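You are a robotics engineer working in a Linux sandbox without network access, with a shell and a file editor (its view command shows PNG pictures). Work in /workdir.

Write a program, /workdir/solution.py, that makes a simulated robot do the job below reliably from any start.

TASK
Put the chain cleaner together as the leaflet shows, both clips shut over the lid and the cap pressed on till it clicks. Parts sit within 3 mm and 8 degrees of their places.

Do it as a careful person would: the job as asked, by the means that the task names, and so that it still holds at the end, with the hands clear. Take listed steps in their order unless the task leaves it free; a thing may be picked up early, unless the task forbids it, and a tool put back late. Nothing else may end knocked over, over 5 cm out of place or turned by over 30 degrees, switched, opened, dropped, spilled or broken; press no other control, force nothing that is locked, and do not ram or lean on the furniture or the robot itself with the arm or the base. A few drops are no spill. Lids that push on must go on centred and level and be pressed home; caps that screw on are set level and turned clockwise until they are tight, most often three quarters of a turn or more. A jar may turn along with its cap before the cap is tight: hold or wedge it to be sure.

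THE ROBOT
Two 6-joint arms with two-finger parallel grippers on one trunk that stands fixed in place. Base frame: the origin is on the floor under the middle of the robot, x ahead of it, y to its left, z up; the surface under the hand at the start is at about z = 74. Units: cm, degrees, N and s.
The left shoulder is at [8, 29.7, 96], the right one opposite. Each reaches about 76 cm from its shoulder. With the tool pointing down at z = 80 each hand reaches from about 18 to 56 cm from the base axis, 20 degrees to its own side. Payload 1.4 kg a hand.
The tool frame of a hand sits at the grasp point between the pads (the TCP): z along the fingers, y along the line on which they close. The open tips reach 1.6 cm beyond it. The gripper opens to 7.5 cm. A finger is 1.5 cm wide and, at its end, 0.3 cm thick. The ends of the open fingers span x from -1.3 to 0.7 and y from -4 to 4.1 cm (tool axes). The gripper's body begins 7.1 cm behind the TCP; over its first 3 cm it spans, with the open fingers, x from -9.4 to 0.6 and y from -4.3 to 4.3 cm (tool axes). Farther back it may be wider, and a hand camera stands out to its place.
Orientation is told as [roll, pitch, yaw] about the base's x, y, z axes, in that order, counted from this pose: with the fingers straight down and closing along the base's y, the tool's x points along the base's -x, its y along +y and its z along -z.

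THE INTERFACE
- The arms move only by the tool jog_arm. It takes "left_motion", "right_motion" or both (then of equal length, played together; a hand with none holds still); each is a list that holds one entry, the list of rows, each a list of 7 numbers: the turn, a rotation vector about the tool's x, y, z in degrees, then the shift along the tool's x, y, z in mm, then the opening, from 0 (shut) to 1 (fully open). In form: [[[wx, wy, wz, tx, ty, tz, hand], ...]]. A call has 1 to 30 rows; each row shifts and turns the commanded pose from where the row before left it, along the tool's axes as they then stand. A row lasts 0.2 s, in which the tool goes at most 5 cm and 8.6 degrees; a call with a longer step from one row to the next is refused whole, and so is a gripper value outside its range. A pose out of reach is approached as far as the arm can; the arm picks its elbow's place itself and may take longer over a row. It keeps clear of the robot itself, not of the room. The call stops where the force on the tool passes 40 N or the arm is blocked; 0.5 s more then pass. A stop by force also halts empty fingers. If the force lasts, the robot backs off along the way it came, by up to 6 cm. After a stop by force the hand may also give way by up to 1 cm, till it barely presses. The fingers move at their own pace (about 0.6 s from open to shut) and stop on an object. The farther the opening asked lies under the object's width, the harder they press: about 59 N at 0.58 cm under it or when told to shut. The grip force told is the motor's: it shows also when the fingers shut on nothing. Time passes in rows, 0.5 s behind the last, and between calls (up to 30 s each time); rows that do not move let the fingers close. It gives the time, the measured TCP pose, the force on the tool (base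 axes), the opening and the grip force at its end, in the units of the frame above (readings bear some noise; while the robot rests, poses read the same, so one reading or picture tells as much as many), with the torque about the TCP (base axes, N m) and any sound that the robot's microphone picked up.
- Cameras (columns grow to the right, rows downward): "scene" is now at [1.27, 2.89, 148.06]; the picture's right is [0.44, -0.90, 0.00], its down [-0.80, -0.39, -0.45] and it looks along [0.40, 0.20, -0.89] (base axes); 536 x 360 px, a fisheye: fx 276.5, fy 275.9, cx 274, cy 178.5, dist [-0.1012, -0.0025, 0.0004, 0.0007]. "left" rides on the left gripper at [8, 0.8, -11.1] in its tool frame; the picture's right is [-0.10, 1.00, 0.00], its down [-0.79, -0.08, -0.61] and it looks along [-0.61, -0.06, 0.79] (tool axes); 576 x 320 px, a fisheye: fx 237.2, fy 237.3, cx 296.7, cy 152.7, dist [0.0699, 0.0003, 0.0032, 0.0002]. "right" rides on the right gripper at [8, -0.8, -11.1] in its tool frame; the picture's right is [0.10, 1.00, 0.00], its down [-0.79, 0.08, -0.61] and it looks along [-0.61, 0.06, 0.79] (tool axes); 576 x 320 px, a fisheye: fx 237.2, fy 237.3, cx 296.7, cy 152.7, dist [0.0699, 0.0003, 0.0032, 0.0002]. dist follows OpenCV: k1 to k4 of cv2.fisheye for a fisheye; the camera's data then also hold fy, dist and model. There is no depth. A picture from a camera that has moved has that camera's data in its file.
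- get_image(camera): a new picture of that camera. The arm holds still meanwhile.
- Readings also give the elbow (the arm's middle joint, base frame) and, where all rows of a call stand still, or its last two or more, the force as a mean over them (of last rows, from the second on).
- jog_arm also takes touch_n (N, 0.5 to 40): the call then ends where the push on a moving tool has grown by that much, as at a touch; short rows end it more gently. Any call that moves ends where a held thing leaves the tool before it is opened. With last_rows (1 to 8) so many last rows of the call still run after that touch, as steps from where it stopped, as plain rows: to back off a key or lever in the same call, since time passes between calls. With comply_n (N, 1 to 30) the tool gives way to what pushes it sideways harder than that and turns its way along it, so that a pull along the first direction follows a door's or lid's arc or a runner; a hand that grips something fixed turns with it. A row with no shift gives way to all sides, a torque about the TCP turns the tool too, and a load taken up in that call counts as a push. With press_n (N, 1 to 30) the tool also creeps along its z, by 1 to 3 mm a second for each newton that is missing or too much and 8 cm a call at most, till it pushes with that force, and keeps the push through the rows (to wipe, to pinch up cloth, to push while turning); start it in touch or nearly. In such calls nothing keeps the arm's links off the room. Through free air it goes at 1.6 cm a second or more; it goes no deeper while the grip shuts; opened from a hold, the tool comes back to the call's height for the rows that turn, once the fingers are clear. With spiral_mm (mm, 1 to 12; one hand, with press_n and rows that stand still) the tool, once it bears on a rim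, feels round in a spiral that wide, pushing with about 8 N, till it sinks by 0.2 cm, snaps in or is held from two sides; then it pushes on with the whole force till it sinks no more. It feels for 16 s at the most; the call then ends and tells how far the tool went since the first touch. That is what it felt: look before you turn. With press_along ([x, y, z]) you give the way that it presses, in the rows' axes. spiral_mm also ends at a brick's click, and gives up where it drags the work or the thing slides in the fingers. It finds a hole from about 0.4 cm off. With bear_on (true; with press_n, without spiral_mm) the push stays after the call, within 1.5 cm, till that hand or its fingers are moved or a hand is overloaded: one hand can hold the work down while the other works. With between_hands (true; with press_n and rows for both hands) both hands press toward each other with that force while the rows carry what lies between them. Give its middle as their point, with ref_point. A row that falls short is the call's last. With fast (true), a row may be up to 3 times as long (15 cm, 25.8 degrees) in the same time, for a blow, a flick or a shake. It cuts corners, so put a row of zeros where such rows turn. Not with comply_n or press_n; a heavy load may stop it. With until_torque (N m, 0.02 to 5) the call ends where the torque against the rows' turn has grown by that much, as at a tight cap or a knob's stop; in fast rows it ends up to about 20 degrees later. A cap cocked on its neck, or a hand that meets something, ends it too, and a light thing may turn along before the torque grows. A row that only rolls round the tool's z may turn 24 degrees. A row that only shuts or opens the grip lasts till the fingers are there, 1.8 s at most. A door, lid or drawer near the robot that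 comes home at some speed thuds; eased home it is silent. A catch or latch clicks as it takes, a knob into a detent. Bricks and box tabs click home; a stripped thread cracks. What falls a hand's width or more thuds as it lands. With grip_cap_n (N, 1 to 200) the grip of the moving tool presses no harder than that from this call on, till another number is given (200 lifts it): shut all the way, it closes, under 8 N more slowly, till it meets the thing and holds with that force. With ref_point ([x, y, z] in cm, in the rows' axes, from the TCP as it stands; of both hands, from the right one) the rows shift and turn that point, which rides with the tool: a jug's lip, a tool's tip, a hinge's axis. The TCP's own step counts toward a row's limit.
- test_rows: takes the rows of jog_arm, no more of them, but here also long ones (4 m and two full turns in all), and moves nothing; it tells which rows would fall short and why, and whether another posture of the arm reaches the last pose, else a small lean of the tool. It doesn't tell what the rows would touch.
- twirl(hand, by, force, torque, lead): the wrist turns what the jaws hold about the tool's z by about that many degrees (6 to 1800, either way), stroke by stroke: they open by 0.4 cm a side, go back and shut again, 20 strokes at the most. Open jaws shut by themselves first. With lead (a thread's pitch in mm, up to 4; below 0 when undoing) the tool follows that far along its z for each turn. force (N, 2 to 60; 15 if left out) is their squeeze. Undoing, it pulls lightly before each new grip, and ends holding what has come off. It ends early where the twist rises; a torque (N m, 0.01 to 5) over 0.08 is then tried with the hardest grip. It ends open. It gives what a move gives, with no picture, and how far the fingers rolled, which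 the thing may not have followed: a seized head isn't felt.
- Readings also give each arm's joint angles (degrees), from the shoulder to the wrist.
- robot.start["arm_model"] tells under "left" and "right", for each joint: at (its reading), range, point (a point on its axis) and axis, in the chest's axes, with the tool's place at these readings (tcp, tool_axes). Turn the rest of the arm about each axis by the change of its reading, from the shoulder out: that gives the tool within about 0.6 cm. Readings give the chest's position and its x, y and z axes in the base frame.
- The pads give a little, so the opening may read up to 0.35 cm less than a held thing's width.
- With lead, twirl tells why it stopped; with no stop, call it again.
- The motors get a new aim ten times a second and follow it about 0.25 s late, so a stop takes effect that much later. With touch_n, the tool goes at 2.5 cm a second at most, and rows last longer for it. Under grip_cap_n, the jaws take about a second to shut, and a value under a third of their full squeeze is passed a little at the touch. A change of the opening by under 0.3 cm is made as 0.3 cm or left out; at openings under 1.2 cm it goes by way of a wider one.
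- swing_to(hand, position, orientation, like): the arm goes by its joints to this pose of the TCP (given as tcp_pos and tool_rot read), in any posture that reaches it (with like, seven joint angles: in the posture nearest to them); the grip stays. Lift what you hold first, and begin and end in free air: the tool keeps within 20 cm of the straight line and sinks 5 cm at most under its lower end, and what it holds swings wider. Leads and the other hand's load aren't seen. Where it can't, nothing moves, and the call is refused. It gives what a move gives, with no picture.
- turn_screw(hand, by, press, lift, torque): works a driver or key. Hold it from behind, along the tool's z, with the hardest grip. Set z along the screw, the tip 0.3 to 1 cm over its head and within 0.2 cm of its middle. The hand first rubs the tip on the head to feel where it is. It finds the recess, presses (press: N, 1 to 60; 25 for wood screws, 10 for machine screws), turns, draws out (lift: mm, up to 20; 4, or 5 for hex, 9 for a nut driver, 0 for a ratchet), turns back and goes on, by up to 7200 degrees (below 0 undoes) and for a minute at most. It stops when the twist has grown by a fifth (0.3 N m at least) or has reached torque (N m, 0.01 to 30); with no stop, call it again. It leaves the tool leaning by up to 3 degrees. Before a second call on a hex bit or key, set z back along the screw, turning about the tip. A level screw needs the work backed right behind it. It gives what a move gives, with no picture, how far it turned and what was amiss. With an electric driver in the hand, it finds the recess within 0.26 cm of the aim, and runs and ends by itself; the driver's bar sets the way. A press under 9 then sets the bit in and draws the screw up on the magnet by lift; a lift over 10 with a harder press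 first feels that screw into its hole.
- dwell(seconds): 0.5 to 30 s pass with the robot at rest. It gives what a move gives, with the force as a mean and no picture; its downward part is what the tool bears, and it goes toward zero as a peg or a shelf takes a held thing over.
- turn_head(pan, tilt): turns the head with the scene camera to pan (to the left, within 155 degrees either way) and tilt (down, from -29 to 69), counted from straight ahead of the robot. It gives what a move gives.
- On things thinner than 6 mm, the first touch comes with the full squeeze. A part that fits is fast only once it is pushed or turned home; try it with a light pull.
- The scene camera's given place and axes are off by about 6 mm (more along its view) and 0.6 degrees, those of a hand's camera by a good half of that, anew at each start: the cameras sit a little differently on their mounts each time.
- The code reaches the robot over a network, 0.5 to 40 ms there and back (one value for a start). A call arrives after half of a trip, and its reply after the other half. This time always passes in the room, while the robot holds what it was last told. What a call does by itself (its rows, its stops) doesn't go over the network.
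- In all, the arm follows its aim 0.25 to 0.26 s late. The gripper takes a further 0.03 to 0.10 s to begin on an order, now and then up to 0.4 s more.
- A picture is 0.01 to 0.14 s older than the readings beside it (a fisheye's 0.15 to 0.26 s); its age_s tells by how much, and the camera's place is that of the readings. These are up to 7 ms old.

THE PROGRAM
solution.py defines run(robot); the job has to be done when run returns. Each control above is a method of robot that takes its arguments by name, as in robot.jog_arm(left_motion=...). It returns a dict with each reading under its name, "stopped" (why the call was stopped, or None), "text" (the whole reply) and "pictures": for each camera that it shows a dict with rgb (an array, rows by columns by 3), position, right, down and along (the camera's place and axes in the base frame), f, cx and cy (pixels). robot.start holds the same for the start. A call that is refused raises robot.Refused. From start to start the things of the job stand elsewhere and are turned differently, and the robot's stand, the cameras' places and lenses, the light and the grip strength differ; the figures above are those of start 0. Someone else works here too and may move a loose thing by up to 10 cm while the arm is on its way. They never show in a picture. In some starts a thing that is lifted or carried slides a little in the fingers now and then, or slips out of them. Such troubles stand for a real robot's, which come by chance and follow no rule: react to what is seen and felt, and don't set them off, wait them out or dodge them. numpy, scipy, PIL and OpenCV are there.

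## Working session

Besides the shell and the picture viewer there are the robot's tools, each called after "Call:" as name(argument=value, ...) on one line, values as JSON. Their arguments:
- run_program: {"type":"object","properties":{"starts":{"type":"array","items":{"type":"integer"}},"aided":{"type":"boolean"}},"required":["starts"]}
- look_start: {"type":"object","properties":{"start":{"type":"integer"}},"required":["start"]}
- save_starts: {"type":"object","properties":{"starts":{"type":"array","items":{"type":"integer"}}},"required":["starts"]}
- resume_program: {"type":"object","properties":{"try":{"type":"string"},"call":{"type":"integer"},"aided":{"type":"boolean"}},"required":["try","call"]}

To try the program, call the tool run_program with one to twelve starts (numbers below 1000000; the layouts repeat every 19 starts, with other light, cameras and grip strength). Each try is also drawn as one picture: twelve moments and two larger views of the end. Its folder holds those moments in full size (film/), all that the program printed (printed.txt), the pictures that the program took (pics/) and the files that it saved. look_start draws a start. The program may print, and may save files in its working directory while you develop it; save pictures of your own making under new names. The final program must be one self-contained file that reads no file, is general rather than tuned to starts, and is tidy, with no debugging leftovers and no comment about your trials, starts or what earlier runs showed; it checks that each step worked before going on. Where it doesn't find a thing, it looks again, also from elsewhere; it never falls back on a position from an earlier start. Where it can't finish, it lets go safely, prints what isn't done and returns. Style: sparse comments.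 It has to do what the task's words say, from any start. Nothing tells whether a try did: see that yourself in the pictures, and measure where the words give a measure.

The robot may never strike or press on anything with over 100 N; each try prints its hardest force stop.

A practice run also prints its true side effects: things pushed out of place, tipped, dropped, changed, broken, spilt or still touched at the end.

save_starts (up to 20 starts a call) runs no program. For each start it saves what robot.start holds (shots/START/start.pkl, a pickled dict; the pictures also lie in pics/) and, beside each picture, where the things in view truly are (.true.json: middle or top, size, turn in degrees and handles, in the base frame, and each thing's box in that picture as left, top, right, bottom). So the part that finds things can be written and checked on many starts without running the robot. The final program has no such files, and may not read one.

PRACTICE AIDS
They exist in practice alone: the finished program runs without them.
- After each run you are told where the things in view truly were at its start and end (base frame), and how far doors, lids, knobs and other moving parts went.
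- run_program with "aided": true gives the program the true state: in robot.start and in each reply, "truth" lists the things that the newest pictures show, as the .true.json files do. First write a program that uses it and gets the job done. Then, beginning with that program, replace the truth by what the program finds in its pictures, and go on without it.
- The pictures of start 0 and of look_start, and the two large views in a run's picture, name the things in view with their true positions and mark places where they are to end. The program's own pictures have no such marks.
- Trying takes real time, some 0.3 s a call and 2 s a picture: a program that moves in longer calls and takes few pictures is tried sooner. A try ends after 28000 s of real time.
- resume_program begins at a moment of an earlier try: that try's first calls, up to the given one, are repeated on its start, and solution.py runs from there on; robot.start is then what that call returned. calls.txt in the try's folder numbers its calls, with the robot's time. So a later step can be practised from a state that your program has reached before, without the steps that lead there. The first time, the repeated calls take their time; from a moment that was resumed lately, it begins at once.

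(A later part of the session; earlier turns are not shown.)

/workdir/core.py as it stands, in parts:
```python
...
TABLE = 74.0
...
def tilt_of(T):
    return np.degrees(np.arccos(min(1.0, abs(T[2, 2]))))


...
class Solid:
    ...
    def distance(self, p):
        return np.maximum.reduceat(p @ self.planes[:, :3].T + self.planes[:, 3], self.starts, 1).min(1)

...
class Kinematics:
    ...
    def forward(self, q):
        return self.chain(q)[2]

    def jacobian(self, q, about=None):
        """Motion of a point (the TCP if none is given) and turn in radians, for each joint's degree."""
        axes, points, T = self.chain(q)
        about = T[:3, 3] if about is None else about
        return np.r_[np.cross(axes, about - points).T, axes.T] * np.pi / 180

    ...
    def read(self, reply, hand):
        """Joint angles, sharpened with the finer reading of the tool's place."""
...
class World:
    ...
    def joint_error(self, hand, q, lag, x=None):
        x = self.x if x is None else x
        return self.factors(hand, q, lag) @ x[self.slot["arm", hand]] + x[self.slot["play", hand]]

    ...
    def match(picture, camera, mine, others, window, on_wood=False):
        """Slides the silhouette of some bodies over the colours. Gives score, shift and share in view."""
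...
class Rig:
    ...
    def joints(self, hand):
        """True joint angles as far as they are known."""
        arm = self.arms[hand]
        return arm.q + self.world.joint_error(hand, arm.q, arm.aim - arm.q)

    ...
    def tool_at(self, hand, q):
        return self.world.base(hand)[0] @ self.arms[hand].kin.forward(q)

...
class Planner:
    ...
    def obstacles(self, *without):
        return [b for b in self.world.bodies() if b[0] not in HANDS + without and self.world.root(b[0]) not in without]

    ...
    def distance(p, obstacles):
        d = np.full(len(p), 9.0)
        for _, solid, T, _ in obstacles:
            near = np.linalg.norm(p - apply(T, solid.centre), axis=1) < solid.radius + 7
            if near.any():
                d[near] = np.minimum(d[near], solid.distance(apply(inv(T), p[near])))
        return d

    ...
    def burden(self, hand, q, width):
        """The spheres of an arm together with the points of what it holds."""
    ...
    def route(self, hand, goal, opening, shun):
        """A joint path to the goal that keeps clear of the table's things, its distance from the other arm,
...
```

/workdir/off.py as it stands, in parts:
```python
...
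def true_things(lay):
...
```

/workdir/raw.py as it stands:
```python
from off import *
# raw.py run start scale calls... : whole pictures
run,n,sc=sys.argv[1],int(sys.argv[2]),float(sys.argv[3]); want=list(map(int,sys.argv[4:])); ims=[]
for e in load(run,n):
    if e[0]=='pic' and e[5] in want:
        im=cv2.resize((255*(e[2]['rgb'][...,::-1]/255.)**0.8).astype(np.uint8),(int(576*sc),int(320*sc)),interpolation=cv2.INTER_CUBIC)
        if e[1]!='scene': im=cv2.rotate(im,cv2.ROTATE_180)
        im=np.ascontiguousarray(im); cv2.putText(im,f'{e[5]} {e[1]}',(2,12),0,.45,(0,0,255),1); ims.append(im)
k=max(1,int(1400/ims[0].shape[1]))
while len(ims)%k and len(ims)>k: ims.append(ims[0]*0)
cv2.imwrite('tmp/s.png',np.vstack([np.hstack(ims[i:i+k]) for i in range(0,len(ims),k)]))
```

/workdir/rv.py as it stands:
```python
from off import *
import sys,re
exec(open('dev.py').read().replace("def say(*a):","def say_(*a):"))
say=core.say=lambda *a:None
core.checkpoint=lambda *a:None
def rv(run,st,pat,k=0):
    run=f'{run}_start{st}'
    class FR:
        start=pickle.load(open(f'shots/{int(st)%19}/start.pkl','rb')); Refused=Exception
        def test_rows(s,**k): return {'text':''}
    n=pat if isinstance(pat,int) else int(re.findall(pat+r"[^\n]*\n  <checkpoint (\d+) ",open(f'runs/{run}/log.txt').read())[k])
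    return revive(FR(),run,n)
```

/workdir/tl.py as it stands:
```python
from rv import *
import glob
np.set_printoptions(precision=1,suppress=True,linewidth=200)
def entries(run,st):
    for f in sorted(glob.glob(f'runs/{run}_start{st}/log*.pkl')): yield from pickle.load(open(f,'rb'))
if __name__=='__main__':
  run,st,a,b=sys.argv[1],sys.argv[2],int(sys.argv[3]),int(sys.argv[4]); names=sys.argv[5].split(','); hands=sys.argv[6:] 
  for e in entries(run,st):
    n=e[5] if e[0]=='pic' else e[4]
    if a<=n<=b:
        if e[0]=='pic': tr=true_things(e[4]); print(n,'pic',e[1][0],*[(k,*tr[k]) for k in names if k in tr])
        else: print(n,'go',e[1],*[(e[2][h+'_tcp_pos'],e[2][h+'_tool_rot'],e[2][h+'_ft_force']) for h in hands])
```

View /workdir/tmp/s.png

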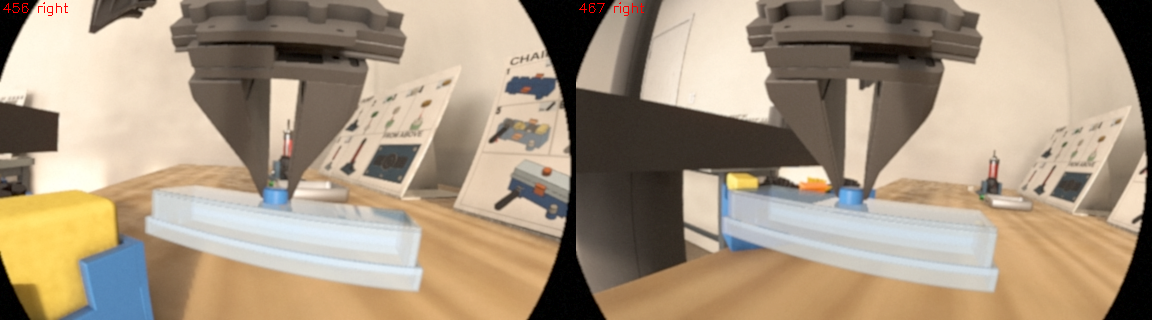

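```bash
cd /workdir && export OMP_NUM_THREADS=1 OPENBLAS_NUM_THREADS=1; cat > t82.py <<'E'
from tl import *
job=rv('046',104,r"FAILED something lies",0); w=job.world; P=job.planner; rig=job.rig; kin=rig.arms['right'].kin
for e in entries('046',104):
    if e[0]=='go' and 453<=e[4]<=466:
        q=kin.read(e[2],'right'); print(e[4],q,e[3]['right']-q,kin.forward(e[3]['right'])[:3,3],e[2]['right_torque'])
        if e[4]==465: q0=q; a0=e[3]['right']
        if e[4]==466: q1=q
rig.arms['right'].q,rig.arms['right'].aim=q0,a0
goal=q1+w.joint_error('right',q1,np.zeros(6))
path,apart,h=P.route('right',goal,None,1); obs=P.obstacles('right')
for q in [rig.joints('right')]+path:
    c,r=P.burden('right',q,1.3); d=P.distance(c,obs)-r; print(rig.tool_at('right',q)[:3,3],round(tilt_of(rig.tool_at('right',q))),d[:4],d[34:].min().round(1), (c[34:,2].min()-TABLE).round(1),q)
E
python3 t82.py
```

```text
453 [ 26.1  72.9  42.2  14.6 101.2  10.2] [ 0.1 -2.5  1.6 -2.   0.1  0.1] [68.3 -2.1 82.6] [-0.07, 0.11, 0.0]
455 [ 46.4  72.3  40.5  19.7  67.5 -18.7] [ 0.  -1.1 -0.  -1.4  0.1  0.3] [48.7 22.1 82.8] [-0.06, 0.02, 0.0]
457 [ 46.4  73.   41.9  16.2  67.5 -18.6] [-0.   0.2 -0.4 -0.9  0.   0.3] [48.7 22.2 80.6] [-0.11, 0.04, 0.0]
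458 [ 46.4  73.2  43.1  13.6  67.5 -18.4] [-0.   0.1 -0.6  0.8  0.1  0. ] [48.6 22.1 80.2] [-0.02, -0.04, 0.0]
459 [ 46.4  73.1  43.3  13.6  67.5 -18.4] [-0.   0.2 -0.9  0.6  0.2  0. ] [48.7 22.1 80.3] [0.14, -0.09, 0.04]
460 [ 46.4  73.   42.4  15.7  67.7 -18.4] [-0.   0.2  0.2 -1.6  0.1  0.2] [48.7 22.1 80.2] [0.01, -0.02, -0.01]
461 [ 46.3  73.   42.4  14.8  67.6 -18.4] [ 0.1  0.2  0.2 -0.4  0.2  0.3] [48.6 22.  80.1] [0.05, 0.0, -0.01]
462 [ 46.4  73.2  41.6  14.1  67.7 -18.4] [-0.   0.4  1.  -0.4  0.1  0.2] [48.7 22.1 79.9] [0.09, -0.1, 0.03]
463 [ 46.4  73.2  41.6  14.2  67.7 -18.4] [-0.   0.4  1.  -0.5  0.1  0.2] [48.7 22.1 79.9] [0.1, -0.15, -0.02]
464 [ 46.4  73.3  41.3  14.5  67.7 -18.4] [-0.1  0.2  1.4 -0.7  0.1  0.3] [48.7 22.1 79.9] [0.01, -0.05, 0.0]
465 [ 46.4  72.3  38.   21.7  67.6 -18.4] [ 0.  -2.  -0.1 -1.3  0.1  0. ] [49.  22.5 85.1] [-0.09, 0.13, 0.01]
466 [ 31.6  28.8 116.1  13.6  42.5 -65.2] [ 0.3 -0.5 -0.2  0.7 -0.4  0.3] [34.7 -0.7 82.1] [-0.02, -0.05, 0.0]
[48.5 20.1 81. ] 49 [1.5 4.4 3.8 4.8] 4.1 2.3 [ 45.4  72.7  38.8  24.   67.  -19. ]
[48.5 20.1 81. ] 49 [1.5 4.4 3.8 4.8] 4.1 2.3 [ 45.4  72.7  38.8  24.   67.  -19. ]
[48.5 20.1 81. ] 49 [1.5 4.4 3.8 4.8] 4.1 2.3 [ 45.4  72.7  38.8  24.   67.  -19. ]
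[48.4 18.9 81. ] 48 [2.5 5.5 3.8 4.8] 2.6 2.3 [ 44.5  70.   43.6  23.5  65.4 -21.9]
[48.1 17.5 81. ] 47 [3.4 6.8 3.8 4.8] 1.0 2.2 [ 43.6  67.2  48.5  23.   63.9 -24.9]
[47.8 16.2 81. ] 47 [6.6 6.8 3.8 4.8] 0.0 2.2 [ 42.7  64.5  53.4  22.4  62.3 -27.8]
[47.4 14.8 81. ] 46 [6.6 6.8 3.8 4.8] -0.0 2.1 [ 41.7  61.8  58.2  21.9  60.7 -30.7]
[46.8 13.4 81.1] 46 [6.6 6.8 3.8 4.8] -0.0 2.1 [ 40.8  59.1  63.1  21.4  59.2 -33.6]
[46.2 12.  81.1] 46 [6.6 6.8 3.8 4.8] -0.5 2.1 [ 39.9  56.3  68.   20.8  57.6 -36.6]
[45.5 10.5 81.1] 46 [6.6 6.8 3.8 4.8] -0.7 2.1 [ 39.   53.6  72.9  20.3  56.  -39.5]
[44.6  9.1 81.1] 46 [6.6 6.8 3.8 4.8] -0.8 2.2 [ 38.1  50.9  77.7  19.8  54.4 -42.4]
[43.7  7.6 81.1] 46 [6.6 6.8 3.8 4.8] -0.6 2.2 [ 37.1  48.2  82.6  19.3  52.9 -45.3]
[42.6  6.2 81.2] 46 [6.6 6.8 3.8 4.8] -0.0 2.3 [ 36.2  45.5  87.5  18.7  51.3 -48.3]
[41.5  4.8 81.2] 46 [6.6 6.8 3.8 4.8] 0.2 2.3 [ 35.3  42.7  92.4  18.2  49.7 -51.2]
[40.3  3.3 81.2] 47 [6.6 6.8 3.8 4.8] 1.1 2.4 [ 34.4  40.   97.2  17.7  48.2 -54.1]
[39.   1.9 81.2] 48 [6.6 6.8 3.8 4.8] 2.3 2.4 [ 33.5  37.3 102.1  17.1  46.6 -57. ]
[37.6  0.6 81.3] 48 [6.6 6.8 3.8 4.8] 2.8 2.5 [ 32.5  34.6 107.   16.6  45.  -60. ]
[36.1 -0.8 81.3] 49 [6.6 6.8 3.8 4.8] 3.7 2.5 [ 31.6  31.8 111.9  16.1  43.5 -62.9]
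[34.5 -2.1 81.3] 50 [6.6 6.8 3.8 4.8] 4.5 2.6 [ 30.7  29.1 116.7  15.5  41.9 -65.8]
[34.5 -2.1 81.3] 50 [6.6 6.8 3.8 4.8] 4.5 2.6 [ 30.7  29.1 116.8  15.5  41.9 -65.8]
```

```bash
cd /workdir && sed -n 455,467p runs/046_start104/calls.txt | cut -c1-330; grep -rh -m1 "joints allow" runs/0[0-2]*/printed.txt runs/0[0-2]*/log.txt 2>/dev/null | cut -c1-250 | sort | uniq -c | sort -rn | head -5
```

```text
455 880.9 s jog_arm
456 880.9 s get_image
457 883.0 s jog_arm
458 884.7 s jog_arm
459 886.4 s jog_arm
460 888.2 s jog_arm
461 889.9 s jog_arm
462 891.6 s jog_arm
463 892.4 s swing_to
464 893.2 s swing_to
465 895.9 s jog_arm
466 904.0 s jog_arm
467 904.0 s get_image
      3    [1] jog_arm None left joints allow a turn about the tool's z of: [90.0, -90.0]
      1 left joints allow a turn about the tool's z of: [120.0, -110.0]
      1    [1] jog_arm None left joints allow a turn about the tool's z of: [90.0, -100.0]
```

```bash
cd /workdir && export OMP_NUM_THREADS=1 OPENBLAS_NUM_THREADS=1; cat > t83.py <<'E'
from tl import *
np.set_printoptions(precision=2)
job=rv('046',104,r"FAILED something lies",0); w=job.world; P=job.planner; rig=job.rig; kin=rig.arms['right'].kin
for e in entries('046',104):
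    if e[0]=='go' and (439<=e[4]<=471):
        q=kin.read(e[2],'right'); J=kin.jacobian(q)*180/np.pi; tau=J.T@np.r_[np.array(e[2]['right_ft_force'])/100,e[2]['right_torque']]
        print(e[4],q[:4],(e[3]['right']-q)[:4],tau[:4],e[2]['left_joint angles'][:4],e[2]['right_elbow'])
E
python3 t83.py
```

```text
439 [26.16 71.39 43.62 12.53] [ 0.06 -0.17  1.13 -0.74] [ 0.14 -0.76 -0.71 -0.42] [-46.3, -5.8, 0.0, 101.4] [30.31, -18.12, 104.41]
441 [26.17 71.39 44.36 13.16] [ 0.05 -0.17  0.4   0.09] [-0.02  1.1   1.64  1.22] [-46.3, -5.8, 0.0, 101.4] [30.31, -18.12, 104.41]
442 [26.26 71.42 44.22 12.63] [-0.04 -0.2   0.53 -0.65] [-0.07 -1.1  -0.88 -0.45] [-46.3, -5.8, 0.0, 101.4] [30.22, -17.98, 104.39]
443 [26.16 73.16 44.35  9.94] [ 0.06 -0.01  0.71 -0.4 ] [ 0.58  0.27  0.01 -0.1 ] [-46.3, -5.8, 0.0, 101.4] [30.5, -18.01, 103.59]
445 [26.14 73.02 44.63  9.64] [ 0.08  0.13  0.38 -0.1 ] [-0.32  1.84  3.3   2.55] [-46.3, -5.8, 0.0, 101.4] [30.51, -17.98, 103.69]
446 [26.14 73.21 45.09  8.02] [ 0.07 -0.05  0.33  1.52] [ 0.72 -0.22 -0.05  0.04] [-46.3, -5.8, 0.0, 101.4] [30.5, -17.99, 103.6]
447 [26.18 73.18 45.15  7.93] [ 0.03 -0.03  0.27  1.26] [-0.58 -0.54  0.24  0.45] [-46.3, -5.8, 0.0, 101.4] [30.5, -17.99, 103.6]
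448 [26.16 73.17 44.75  9.02] [ 0.06 -0.02  0.67  0.17] [-0.02  0.12  1.06  0.98] [-46.3, -5.8, 0.0, 101.4] [30.5, -17.99, 103.6]
449 [26.21 73.12 44.68  9.5 ] [0.01 0.04 0.74 0.57] [-0.47  0.15  1.1   1.05] [-46.3, -5.8, 0.0, 101.4] [30.5, -17.99, 103.6]
450 [26.13 73.13 44.96  8.78] [0.09 0.02 0.49 1.29] [-0.59  0.24  1.49  1.38] [-46.3, -5.8, 0.0, 101.4] [30.5, -17.99, 103.6]
451 [26.19 73.13 44.91  8.81] [0.03 0.02 0.53 1.26] [-0.2   1.09  1.79  1.31] [-46.3, -5.8, 0.0, 101.4] [30.5, -17.99, 103.6]
453 [26.11 72.86 42.18 14.58] [ 0.1  -2.53  1.64 -1.97] [ 0.67 -0.74 -2.78 -2.63] [-46.3, -5.8, 0.0, 101.4] [30.5, -17.98, 103.71]
455 [46.35 72.31 40.54 19.67] [ 0.04 -1.09 -0.02 -1.39] [-1.11 -0.64 -2.28 -2.25] [-46.3, -5.8, 0.0, 101.3] [24.7, -10.32, 103.99]
457 [46.39 73.04 41.92 16.24] [-0.    0.18 -0.43 -0.93] [-0.1  -0.59 -1.1  -0.9 ] [-46.3, -5.8, 0.0, 101.3] [24.81, -10.29, 103.71]
458 [46.4  73.15 43.14 13.63] [-0.01  0.07 -0.65  0.78] [-0.06 -0.15 -0.6  -0.58] [-46.3, -5.8, 0.0, 101.3] [24.79, -10.2, 103.61]
459 [46.4  73.05 43.34 13.56] [-0.02  0.17 -0.93  0.62] [0.81 1.12 1.62 1.17] [-46.3, -5.8, 0.0, 101.3] [24.8, -10.21, 103.71]
460 [46.4  73.   42.38 15.67] [-0.01  0.21  0.18 -1.57] [0.33 0.84 1.61 1.35] [-46.3, -5.8, 0.0, 101.3] [24.79, -10.31, 103.7]
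461 [46.33 73.01 42.38 14.8 ] [ 0.06  0.21  0.18 -0.37] [0.51 0.96 1.86 1.56] [-46.3, -5.8, 0.0, 101.3] [24.79, -10.31, 103.7]
462 [46.42 73.17 41.62 14.11] [-0.03  0.35  1.   -0.38] [1.64 1.75 3.58 3.03] [-46.3, -5.8, 0.0, 101.3] [24.8, -10.19, 103.61]
463 [46.41 73.17 41.63 14.23] [-0.02  0.36  0.99 -0.5 ] [1.04 1.66 3.47 2.94] [-46.2, -5.8, 0.0, 101.4] [24.8, -10.19, 103.61]
464 [46.45 73.28 41.25 14.45] [-0.06  0.25  1.37 -0.72] [ 0.32 -0.11 -0.2  -0.18] [-46.2, -5.8, 0.0, 101.4] [24.8, -10.19, 103.61]
465 [46.38 72.26 38.01 21.72] [ 0.04 -1.97 -0.1  -1.25] [-0.64 -0.55 -2.24 -2.32] [-46.2, -5.8, 0.0, 101.4] [24.68, -10.28, 104.01]
466 [ 31.64  28.85 116.14  13.62] [ 0.27 -0.47 -0.18  0.72] [-0.38  0.47  0.03 -0.13] [-46.2, -5.8, 0.0, 101.4] [18.61, -22.3, 119.1]
468 [ 31.86  32.33 117.11   9.52] [ 0.23 -0.45 -0.19  0.53] [-0.34  0.52 -0.17 -0.25] [-46.2, -5.8, 0.0, 101.4] [19.71, -21.51, 118.31]
469 [ 31.92  32.51 117.93   7.93] [ 0.17  0.41 -0.67  0.28] [-0.31 -0.15  0.24  0.21] [-46.2, -5.8, 0.0, 101.4] [19.78, -21.42, 118.2]
470 [ 31.89  32.52 117.93   7.93] [ 0.2   0.4  -0.66  0.28] [ 0.22 -0.15  0.74  0.5 ] [-46.2, -5.8, 0.0, 101.4] [19.78, -21.42, 118.2]
471 [ 31.89  25.95 116.76  15.43] [ 0.2   0.21 -0.94  0.49] [-0.05  0.32  0.53  0.25] [-46.2, -5.8, 0.0, 101.4] [17.49, -22.81, 119.7]
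```

```bash
cd /workdir && export OMP_NUM_THREADS=1 OPENBLAS_NUM_THREADS=1; python3 tl.py 046 104 505 514 tub,lid left | cut -c1-170; python3 tl.py 046 104 660 706 tub,lid | grep pic | cut -c1-170; python3 raw.py 046 104 0.8 506 512 626 664 672 692
```

```text
505 go jog_arm ([33.37, -1.74, 80.17], [-0.5, 0.1, -1.1], [1.2, -1.1, -0.9])
506 pic l ('tub', array([26.8,  6.5, 76.4]), -123.0, 0) ('lid', array([35. , -1.4, 78.7]), 0.0, 1)
508 go jog_arm ([27.74, 3.39, 85.91], [-0.1, -1.2, -91.3], [0.9, -0.4, 0.3])
509 go swing_to ([27.77, 3.43, 85.9], [-0.1, -1.2, -91.2], [0.2, -0.2, 0.2])
510 go swing_to ([27.77, 3.43, 85.9], [-0.1, -1.1, -91.2], [-0.2, 1.0, -0.4])
511 go jog_arm ([28.09, -2.13, 84.69], [-6.7, 5.1, -88.3], [-3.4, 5.5, -0.6])
512 pic l ('tub', array([26.8,  6.5, 76.4]), -123.0, 0) ('lid', array([30.8, -0.5, 78.7]), -89.0, 26)
513 go jog_arm ([35.06, 0.33, 82.75], [3.4, -4.8, -45.3], [-0.5, 0.9, -1.3])
514 pic l ('tub', array([26.8,  6.5, 76.4]), -123.0, 0) ('lid', array([30.8, -0.5, 78.7]), -89.0, 26)
662 pic l ('tub', array([27.1,  6.5, 76.4]), -126.0, 0) ('lid', array([31.2, -2.8, 75.9]), -123.0, 180)
664 pic l ('tub', array([27.1,  6.5, 76.4]), -126.0, 0) ('lid', array([31.2, -2.8, 75.9]), -123.0, 180)
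666 pic l ('tub', array([27.1,  6.5, 76.4]), -126.0, 0) ('lid', array([31.2, -2.8, 75.9]), -123.0, 180)
668 pic l ('tub', array([27.1,  6.5, 76.4]), -126.0, 0) ('lid', array([31.2, -2.8, 75.9]), -123.0, 180)
672 pic l ('tub', array([27.1,  6.5, 76.4]), -126.0, 0) ('lid', array([31.2, -2.8, 75.8]), -124.0, 180)
687 pic l ('tub', array([27.1,  6.5, 76.4]), -126.0, 0) ('lid', array([31.6, -3.1, 75.8]), -123.0, 180)
689 pic l ('tub', array([27.1,  6.5, 76.4]), -126.0, 0) ('lid', array([31.6, -3.1, 75.8]), -123.0, 180)
692 pic l ('tub', array([27.1,  6.5, 76.4]), -126.0, 0) ('lid', array([31.6, -3.1, 75.8]), -123.0, 180)
705 pic l ('tub', array([27.1,  6.5, 76.4]), -126.0, 0) ('lid', array([32. , -3.4, 75.8]), -123.0, 180)
```

View /workdir/tmp/s.png

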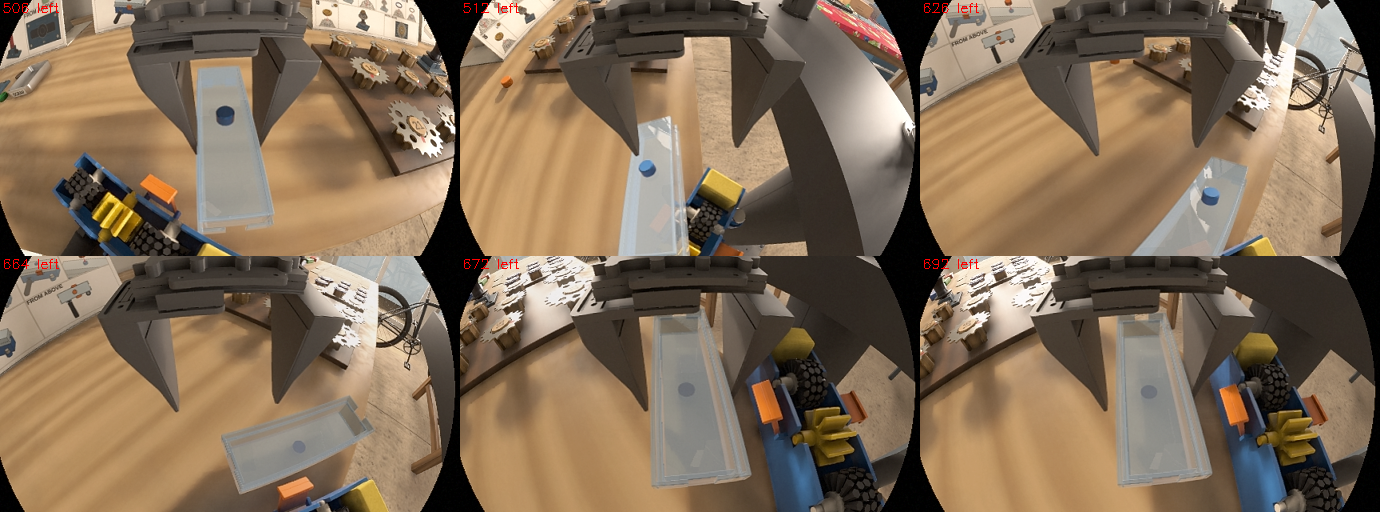

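```bash
cd /workdir && export OMP_NUM_THREADS=1 OPENBLAS_NUM_THREADS=1; cat > t84.py <<'E'
from tl import *
N=0
for f in sorted(glob.glob('runs/0[34][0-9]_start*/log.txt')):
    L=open(f).read().split('\n'); run,st=f[5:-8].split('_start'); ev=[]; name=None; k=0; N+=1
    for l in L:
        if 'took' in l: name=l.split('took ')[1].split(' width')[0]; k+=1
        m=re.match(r' +\[(\d+)\] jog_arm stopped in row (\d+).*left the tool',l)
        if m: ev.append((int(m[1]),name,k,int(m[2])))
    if not ev: continue
    try: E=[(e[5],'p',true_things(e[4])) if e[0]=='pic' else (e[4],'g',e[2]) for e in entries(run,st)]
    except Exception: E=[]
    for n,name,k,row in ev:
        a=[e[2][name] for e in E if e[1]=='p' and e[0]<n and name in e[2]][-1:]; b=[e[2][name] for e in E if e[1]=='p' and e[0]>n and name in e[2]][:1]
        t=[e[2]['time'] for e in E if e[0]==n]
        print(run,st,n,t,name,'take#',k,'row',row,*[(x[0].tolist(),x[2]) for x in a+b],'DONE' if 'ALL DONE' in L else '-')
print(N)
E
python3 t84.py
```

```text
033 5 48 [100.5] None take# 0 row 1 -
033 5 68 [133.2] None take# 0 row 5 -
033 5 94 [175.0] None take# 0 row 1 -
037 37 445 [755.4] lid take# 11 row 15 ([59.8, 1.9, 77.7], 2) ([32.3, 13.0, 78.5], 31) -
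038 26 276 [508.9] sponge take# 6 row 2 ([42.3, 25.3, 77.3], 0) ([43.1, 12.0, 78.9], 2) DONE
039 45 267 [509.2] sponge take# 4 row 1 ([40.1, 1.8, 77.2], 0) -
039 46 407 [738.2] lid take# 11 row 8 ([42.5, 41.9, 75.9], 0) ([42.5, 41.9, 75.8], 0) DONE
040 48 106 [202.2] tub take# 3 row 5 ([31.1, 15.7, 79.3], 0) ([30.4, 14.3, 76.4], 0) DONE
040 58 156 [277.8] magnet take# 2 row 5 ([39.0, 14.5, 75.5], 0) ([39.0, 14.5, 75.5], 0) -
041 60 423 [754.4] lid take# 10 row 9 ([56.3, -6.7, 77.4], 2) ([50.6, -4.3, 75.8], 0) DONE
041 62 82 [167.6] tub take# 2 row 7 ([53.1, 7.5, 76.4], 0) ([52.6, 7.8, 76.4], 0) DONE
042 78 489 [879.0] lid take# 13 row 9 ([34.0, 0.8, 78.3], 1) ([39.6, 6.2, 75.8], 0) DONE
043 82 425 [726.2] lid take# 11 row 7 ([26.4, -3.8, 75.9], 0) ([26.6, -3.9, 75.8], 0) DONE
043 86 559 [887.9] lid take# 13 row 8 ([35.8, -1.0, 78.3], 1) ([35.2, 3.6, 75.8], 0) DONE
045 96 170 [296.5] magnet take# 2 row 8 ([39.1, 14.3, 75.5], 0) ([39.1, 14.3, 75.5], 0) DONE
045 96 494 [835.2] lid take# 11 row 9 ([35.8, 1.0, 78.4], 0) ([41.6, 7.9, 75.8], 0) DONE
046 104 508 [971.9] lid take# 12 row 20 ([35.0, -1.4, 78.7], 1) ([30.8, -0.5, 78.7], 26) -
046 104 653 [1281.4] lid take# 13 row 6 ([30.7, -0.3, 78.7], 24) ([31.1, -2.8, 75.9], 177) -
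132
```

```bash
cd /workdir && sed -n 152,359p src/g_world.py; grep -n '"clear"' -A3 src/d_picture.py
```

```text
    def loosen(self, name, sigma, axes=np.eye(4)):
        A = adjoint(axes) * sigma
        self.P[self.slot[name], self.slot[name]] += A @ A.T

    def put(self, name, parent, T, sigma):
        self.things[name].parent, self.things[name].T = parent, T
        self.fade(name, np.zeros(6), sigma)

    def hand_over(self, name, parent, symmetry=np.eye(4)):
        """Lets a thing ride with another parent, from where it is now."""
        (T, J), (B, JB) = self.frame(name), self.frame(parent)
        T = T @ symmetry
        F = np.eye(len(self.x))
        F[self.slot[name]] = adjoint(inv(T)) @ (J - JB)
        self.P = F @ self.P @ F.T
        self.things[name].parent, self.things[name].T = parent, inv(B) @ T

    def bodies(self, x=None):
        """Every solid whose place is known: owner, solid, pose and Jacobian."""
        out = []
        for name, thing in self.things.items():
            if self.known(name):
                T, J = self.frame(name, x)
                out += [(name, solid, T @ local, J) for solid, local in thing.solids]
        for hand, arm in self.arms.items():
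            T, J = self.frame(hand, x)
            out += [(hand, MODELS[part][0], T @ shift(y=side * arm.width / 2), J)
                    for part, side in (("finger+", 1), ("finger-", -1), ("palm", 0))]
        return out

    @staticmethod
    def visible(picture, camera, bodies, k, creases=True):
        """Edge points of body k in view: place, outward direction, whether against another colour."""
        _, solid, T, _ = bodies[k]
        eye = camera[:3, 3]
        p, out, outline = solid.edges(apply(inv(T), eye), creases and solid.colour in ("blue", "grey"))
        spacing = 0.17 * picture.focal[0] / np.linalg.norm(apply(T, solid.centre) - eye)
        keep = picture.shows(picture.project(apply(inv(camera) @ T, p)))
        keep &= np.arange(len(p)) % max(1, int(2 / spacing)) == 0
        p, out, outline = p[keep], out[keep], outline[keep]
        gap = 0.17 * 2 / spacing
        rays = np.concatenate([apply(T, p + d * out) - eye for d in (0, gap, -gap)])
        hidden, same = np.zeros(len(p), bool), np.zeros(len(p), bool)
        for j, (_, other, B, _) in enumerate(bodies):
            t = other.hit(apply(inv(B), eye), rays @ B[:3, :3]).reshape(3, -1)
            hidden |= (t[0] < 1) | (t[1] < 0.98) | ((t[2] < 0.98) & (j != k))
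            if other.colour == solid.colour or other.colour in SHINY and solid.colour in SHINY:
                same |= np.isfinite(t[1])
        hidden |= same & (solid.colour not in ("blue", "grey", "yellow") or not creases)
        return p[~hidden], out[~hidden], (outline & ~same)[~hidden]

    @staticmethod
    def image_of(picture, T, p, out):
        uv = picture.project(apply(T, p))
        return uv, unit(picture.project(apply(T, p + 0.01 * out)) - uv)

    @staticmethod
    def match(picture, camera, mine, others, window, on_wood=False):
        """Slides the silhouette of some bodies over the colours. Gives score, shift and share in view."""
        corners = np.concatenate([picture.project(apply(inv(camera) @ T, solid.corners)) for _, solid, T, _ in mine])
        low, high = corners.min(0), corners.max(0)
        if (high < 0).any() or (low > picture.size).any() or (high - low).max() > 600:
            return 0.0, np.zeros(2), 0.0
        step = max(0.7, np.sqrt(np.prod(high - low + 1) / 1100))
        n = int(np.ceil(window / step))
        wide = np.dstack(np.meshgrid(*[np.arange(a - (n + 4) * step, b + (n + 5) * step, step) for a, b in zip(low, high)]))
        grid = wide[n:len(wide) - n, n:wide.shape[1] - n]
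        rays = picture.ray(grid.reshape(-1, 2)) @ camera[:3, :3].T
        depth = np.array([solid.hit(apply(inv(T), camera[:3, 3]), rays @ T[:3, :3]) for _, solid, T, _ in mine + others])
        depth = depth.reshape(-1, *grid.shape[:2])
        whole, shown = np.isfinite(depth[:len(mine)]).any(0), picture.shows(grid)
        inside = [whole & shown & (depth.argmin(0) == k) for k in range(len(mine))]
        ring = ndimage.binary_dilation(whole, iterations=4) & ~ndimage.binary_dilation(whole) & shown
        for (_, solid, _, _), d in zip(others, depth[len(mine):]):
            if on_wood or solid.colour in (None, mine[0][1].colour):
                ring &= np.isinf(d)
        if np.sum(inside) < 8:
            return 0.0, np.zeros(2), 0.0

        def total(colour, mask):
            return cv2.matchTemplate(sample(picture.likeness(colour), wide), np.float32(mask), cv2.TM_CCORR)

        fill = sum(total(b[1].colour, mask) for b, mask in zip(mine, inside)) / np.sum(inside)
        around = total("wood" if on_wood else mine[0][1].colour, ring) / max(ring.sum(), 1)
        score = fill * (around if on_wood else 1 - around)
        d = np.mgrid[-n:n + 1, -n:n + 1]
        best = np.unravel_index((score * np.exp(-0.04 * (d * d).sum(0) / (n * n + 1))).argmax(), score.shape)
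        return float(score[best]), (np.array(best[::-1]) - n) * step, np.sum(inside) / whole.sum()

    def bare_share(self, picture, name):
        """How much of a thing the picture shows."""
        bodies = self.bodies()
        return self.match(picture, self.camera(picture)[0], [b for b in bodies if b[0] == name], [b for b in bodies if b[0] != name], 0)[2]

    def turn_blades(self, picture):
        """From the side the paddle shows single blades. Turns them as the picture has them."""
        T, camera, blades = self.pose("paddle"), self.camera(picture)[0], MODELS["blades"][0]
        if abs(unit(apply(inv(T), camera[:3, 3]))[1]) > 0.6:
            others = [b for b in self.bodies() if b[0] != "paddle"]
            phase = max(range(0, 36, 3), key=lambda a: self.match(picture, camera, [(None, blades, T @ turn(y=a), None)], others, 3)[0])
            self.things["paddle"].solids = [(blades, turn(y=phase))]

    def facing(self, picture):
        """From -1 to 1, how far a picture shows the tub's cup on the expected side and not opposite."""
        camera, T, vote = self.camera(picture)[0], self.pose("tub"), 0.0
        screens = [b[1:3] for b in self.bodies() if b[1] is not MODELS["tub"][0]] + [(MODELS["tub hull"][0], T)]
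        for sign in (1, -1):
            p = apply(T, lathe([(0.95, 0.3), (0.95, 0.7), (0.95, 1.1)], (*CUP, 0)) * (sign, sign, 1))
            uv = picture.project(apply(inv(camera), p))
            clear = picture.shows(uv)
            for solid, B in screens:
                clear &= np.isinf(solid.hit(apply(inv(B), camera[:3, 3]), (p - camera[:3, 3]) @ B[:3, :3]))
            vote += sign * np.mean(clear * (2 * sample(picture.likeness("blue"), uv) - 1))
        return np.clip(vote, -1, 1)

    def rows(self, picture, view, body, p, normal):
        """Image of edge points, and how the state moves them along their normals."""
        (camera, JC), (_, _, T, J) = view, body
        spot = apply(T, p)
        local = apply(inv(camera), spot)
        uv = picture.project(local)
        pull = np.stack([((picture.project(local + 1e-3 * e) - uv) * normal).sum(1) for e in np.eye(3)], 1) * 1e3
        pull = pull @ camera[:3, :3].T
        rows = np.c_[pull, np.cross(spot, pull)] @ (J - JC)
        for i, e in enumerate(np.eye(4), self.slot["lens", picture.camera].start):
            rows[:, i] = ((picture.project(local, picture.lens + 1e-3 * e) - uv) * normal).sum(1) * 1e3
        return uv, rows

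    def calibrate(self, picture):
        """Finds how a hand's camera sits on its mount, from the fingers in its picture."""
        hand, fits = picture.camera, []
        for depth in (-0.9, -0.45, 0, 0.45, 0.9, 1.35):
            start = self.x.copy()
            start[self.slot["mount", hand]][2] += depth
            start = self.fit(picture, [hand], start=start)[0]
            fits.append(self.fit(picture, [hand], False, start))
        x, P, share = max(fits, key=lambda fit: fit[2][hand] or 0)
        say("    calibrate", hand, np.round([f[2][hand] * 100 for f in fits]), 10 * x[self.slot["mount", hand]][:3])  #D
        if (share[hand] or 0) > 0.62:
            self.accept(x, P)
            self.calibrated.add(hand)

    def fit(self, picture, names, slide=True, start=None):
        """Fits the named things to a picture. Gives the new state, and each one's share of edges found
        (None where it is out of view)."""
        x, seen, offsets = self.x if start is None else start, {}, {}
        view, bodies = self.camera(picture, x), self.bodies(x)
        groups = {name: [k for k, b in enumerate(bodies) if b[0] == name and b[1].colour] for name in names}
        for name, which in groups.items():
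            centre = np.tile(bodies[which[0]][1].centre, (2, 1))
            rows = self.rows(picture, view, bodies[which[0]], centre, np.eye(2))[1]
            doubt = np.sqrt(np.diag(rows @ self.P @ rows.T).max())
            offsets[name] = np.zeros(2)
            if slide and doubt > 1.5:
                others = [b for b in bodies if b[0] != name]
                score, offset, _ = self.match(picture, view[0], [bodies[k] for k in which], others, min(3 * doubt + 2, 45))
                offsets[name] = offset * (score > 0.3)
        for n, reach in enumerate((5, 4, 3, 2, 1.5, 1.5)):
            view, bodies, found = self.camera(picture, x), self.bodies(x), {}
            for name, which in groups.items():
                parts = []
                for k in which:
                    if n in (0, 1, 3):
                        seen[k] = self.visible(picture, view[0], bodies, k, creases=n > 2)
                    p, out, outline = seen[k]
                    if len(p):
                        normal = self.image_of(picture, inv(view[0]) @ bodies[k][2], p, out)[1]
                        uv, rows = self.rows(picture, view, bodies[k], p, normal)
                        lead = offsets[name] * (n == 0)
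                        miss, weight = picture.find_edges(uv + lead, normal, reach, bodies[k][1].colour, outline)
                        parts.append((rows, miss + normal @ lead, weight, outline, normal, uv))
                if parts:
                    found[name] = [np.concatenate(column) for column in zip(*parts)]
            new, P = self.solve(x, found, reach, trust=n == 0)
            x, step = new, new - x
        share = dict.fromkeys(names)
        for name, (rows, miss, weight, outline, *_) in found.items():
            good = (weight > 0.2) & (np.abs(miss - rows @ step) < 1)
            if outline.sum() > 9:
                share[name] = good[outline].sum() / (outline.sum() + 3)
        self.found = found  #D
        return x, P, share

    def solve(self, x, found, reach, trust):
        step = np.zeros(len(x))
        for n in range(3):
            H, g = np.zeros_like(self.P), np.zeros(len(x))
            for rows, miss, weight, outline, normal, _ in found.values():
                if n or not trust:
                    weight = weight / (1 + ((miss - rows @ step) / (0.3 * reach)) ** 2) ** (1 + (n > 0))
                weight = weight * np.where(outline, 1, 0.5)
                weight = weight / (0.3 * reach) ** 2 / (1 + weight.sum() / 80)
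                # Blur swells or shifts a whole outline; that must not pass for distance.
                bias = np.c_[0.25 * outline, 0.1 * normal]
                B, R = bias * weight[:, None], rows * weight[:, None]
                R -= B @ np.linalg.solve(np.eye(3) + bias.T @ B, B.T @ rows)
                H += R.T @ rows
                g += R.T @ miss
            P = np.linalg.solve(np.eye(len(x)) + self.P @ H, self.P)
            step = self.x - x + P @ (g + H @ (x - self.x))
        return x + step, (P + P.T) / 2

    def accept(self, x, P):
        self.x, self.P = x.copy(), P
        for name, thing in self.things.items():
            if thing.T is not None:
                thing.T = thing.T @ twist(self.x[self.slot[name]])
            self.x[self.slot[name]] = 0
77:        if colour == "clear":
78-            return over(cool, 0.42, 0.06) * over(-cool, -1.5, 0.1) * over(light, -0.45, 0.1)
79-        if colour == "yellow":
80-            return over(-blue - 1.5 * red, 0.2, 0.04) * over(-red - 0.05 * blue, -0.08, 0.025) * over(-blue, 0.03, 0.03)
```

```bash
cd /workdir && ls && wc -l src/* && ps aux | grep -c "mock.py"; cat tmp/m0.txt tmp/m1.txt | wc -l; cat tmp/m0.txt tmp/m1.txt | grep -v "OK {} .*tall \[[0-9]" | cut -c1-250
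```

```text
__pycache__
build.sh
core.py
crop.py
crops.py
dev.py
e1.py
ed.py
exp.py
exp_h.py
exp_lid.py
exp_r.py
exp_self.py
exp_sp.py
exp_sw.py
exp_t.py
final_044.py
fl.sh
geo.py
hops.py
lay.pkl
lg.sh
lib0.py
lib1.py
mock.py
mont.py
off.py
pics
plotlay.py
raw.py
relerr.py
rep.py
res.sh
runs
rv.py
seg.sh
shots
show.py
shp.py
solution.py
src
src_027
src_031
src_035
src_037
src_039
src_041
src_043
start0
t1.py
t10.py
t11.py
t12.py
t13.py
t14.py
t15.py
t16.py
t17.py
t18.py
t19.py
t2.py
t20.py
t21.py
t22.py
t23.py
t24.py
t25.py
t26.py
t27.py
t28.py
t3.py
t30.py
t31.py
t32.py
t33.py
t34.py
t35.py
t36.py
t37.py
t38.py
t39.py
t4.py
t40.py
t41.py
t42.py
t42b.py
t43.py
t44.py
t45.py
t46.py
t47.py
t5.py
t50.py
t51.py
t52.py
t53.py
t54.py
t55.py
t56.py
t57.py
t58.py
t59.py
t6.py
t60.py
t61.py
t62.py
t63.py
t64.py
t65.py
t66.py
t67.py
t68.py
t69.py
t7.py
t70.py
t71.py
t72.py
t73.py
t74.py
t75.py
t76.py
t77.py
t78.py
t79.py
t8.py
t80.py
t81.py
t82.py
t83.py
t84.py
t9.py
tl.py
tmp
tubm.py
   100 src/a_base.py
    77 src/b_shapes.py
    63 src/c_models.py
   131 src/d_picture.py
    74 src/e_kin.py
   359 src/g_world.py
   178 src/h_rig.py
   180 src/i_find.py
   347 src/j_plan.py
   270 src/k_hands.py
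   536 src/m_job.py
    11 src/z_run.py
  2326 total
3
34
16 ('045', '92') OK {} moves 3 tall [-1.7, '(1,)']  60
28 ('043', '83') OK {'the lid is out of reach': 1} moves 5 tall [3.0, '(1,)'] shoved before ('sponge',) to [38.6 10.4] -34 56
```

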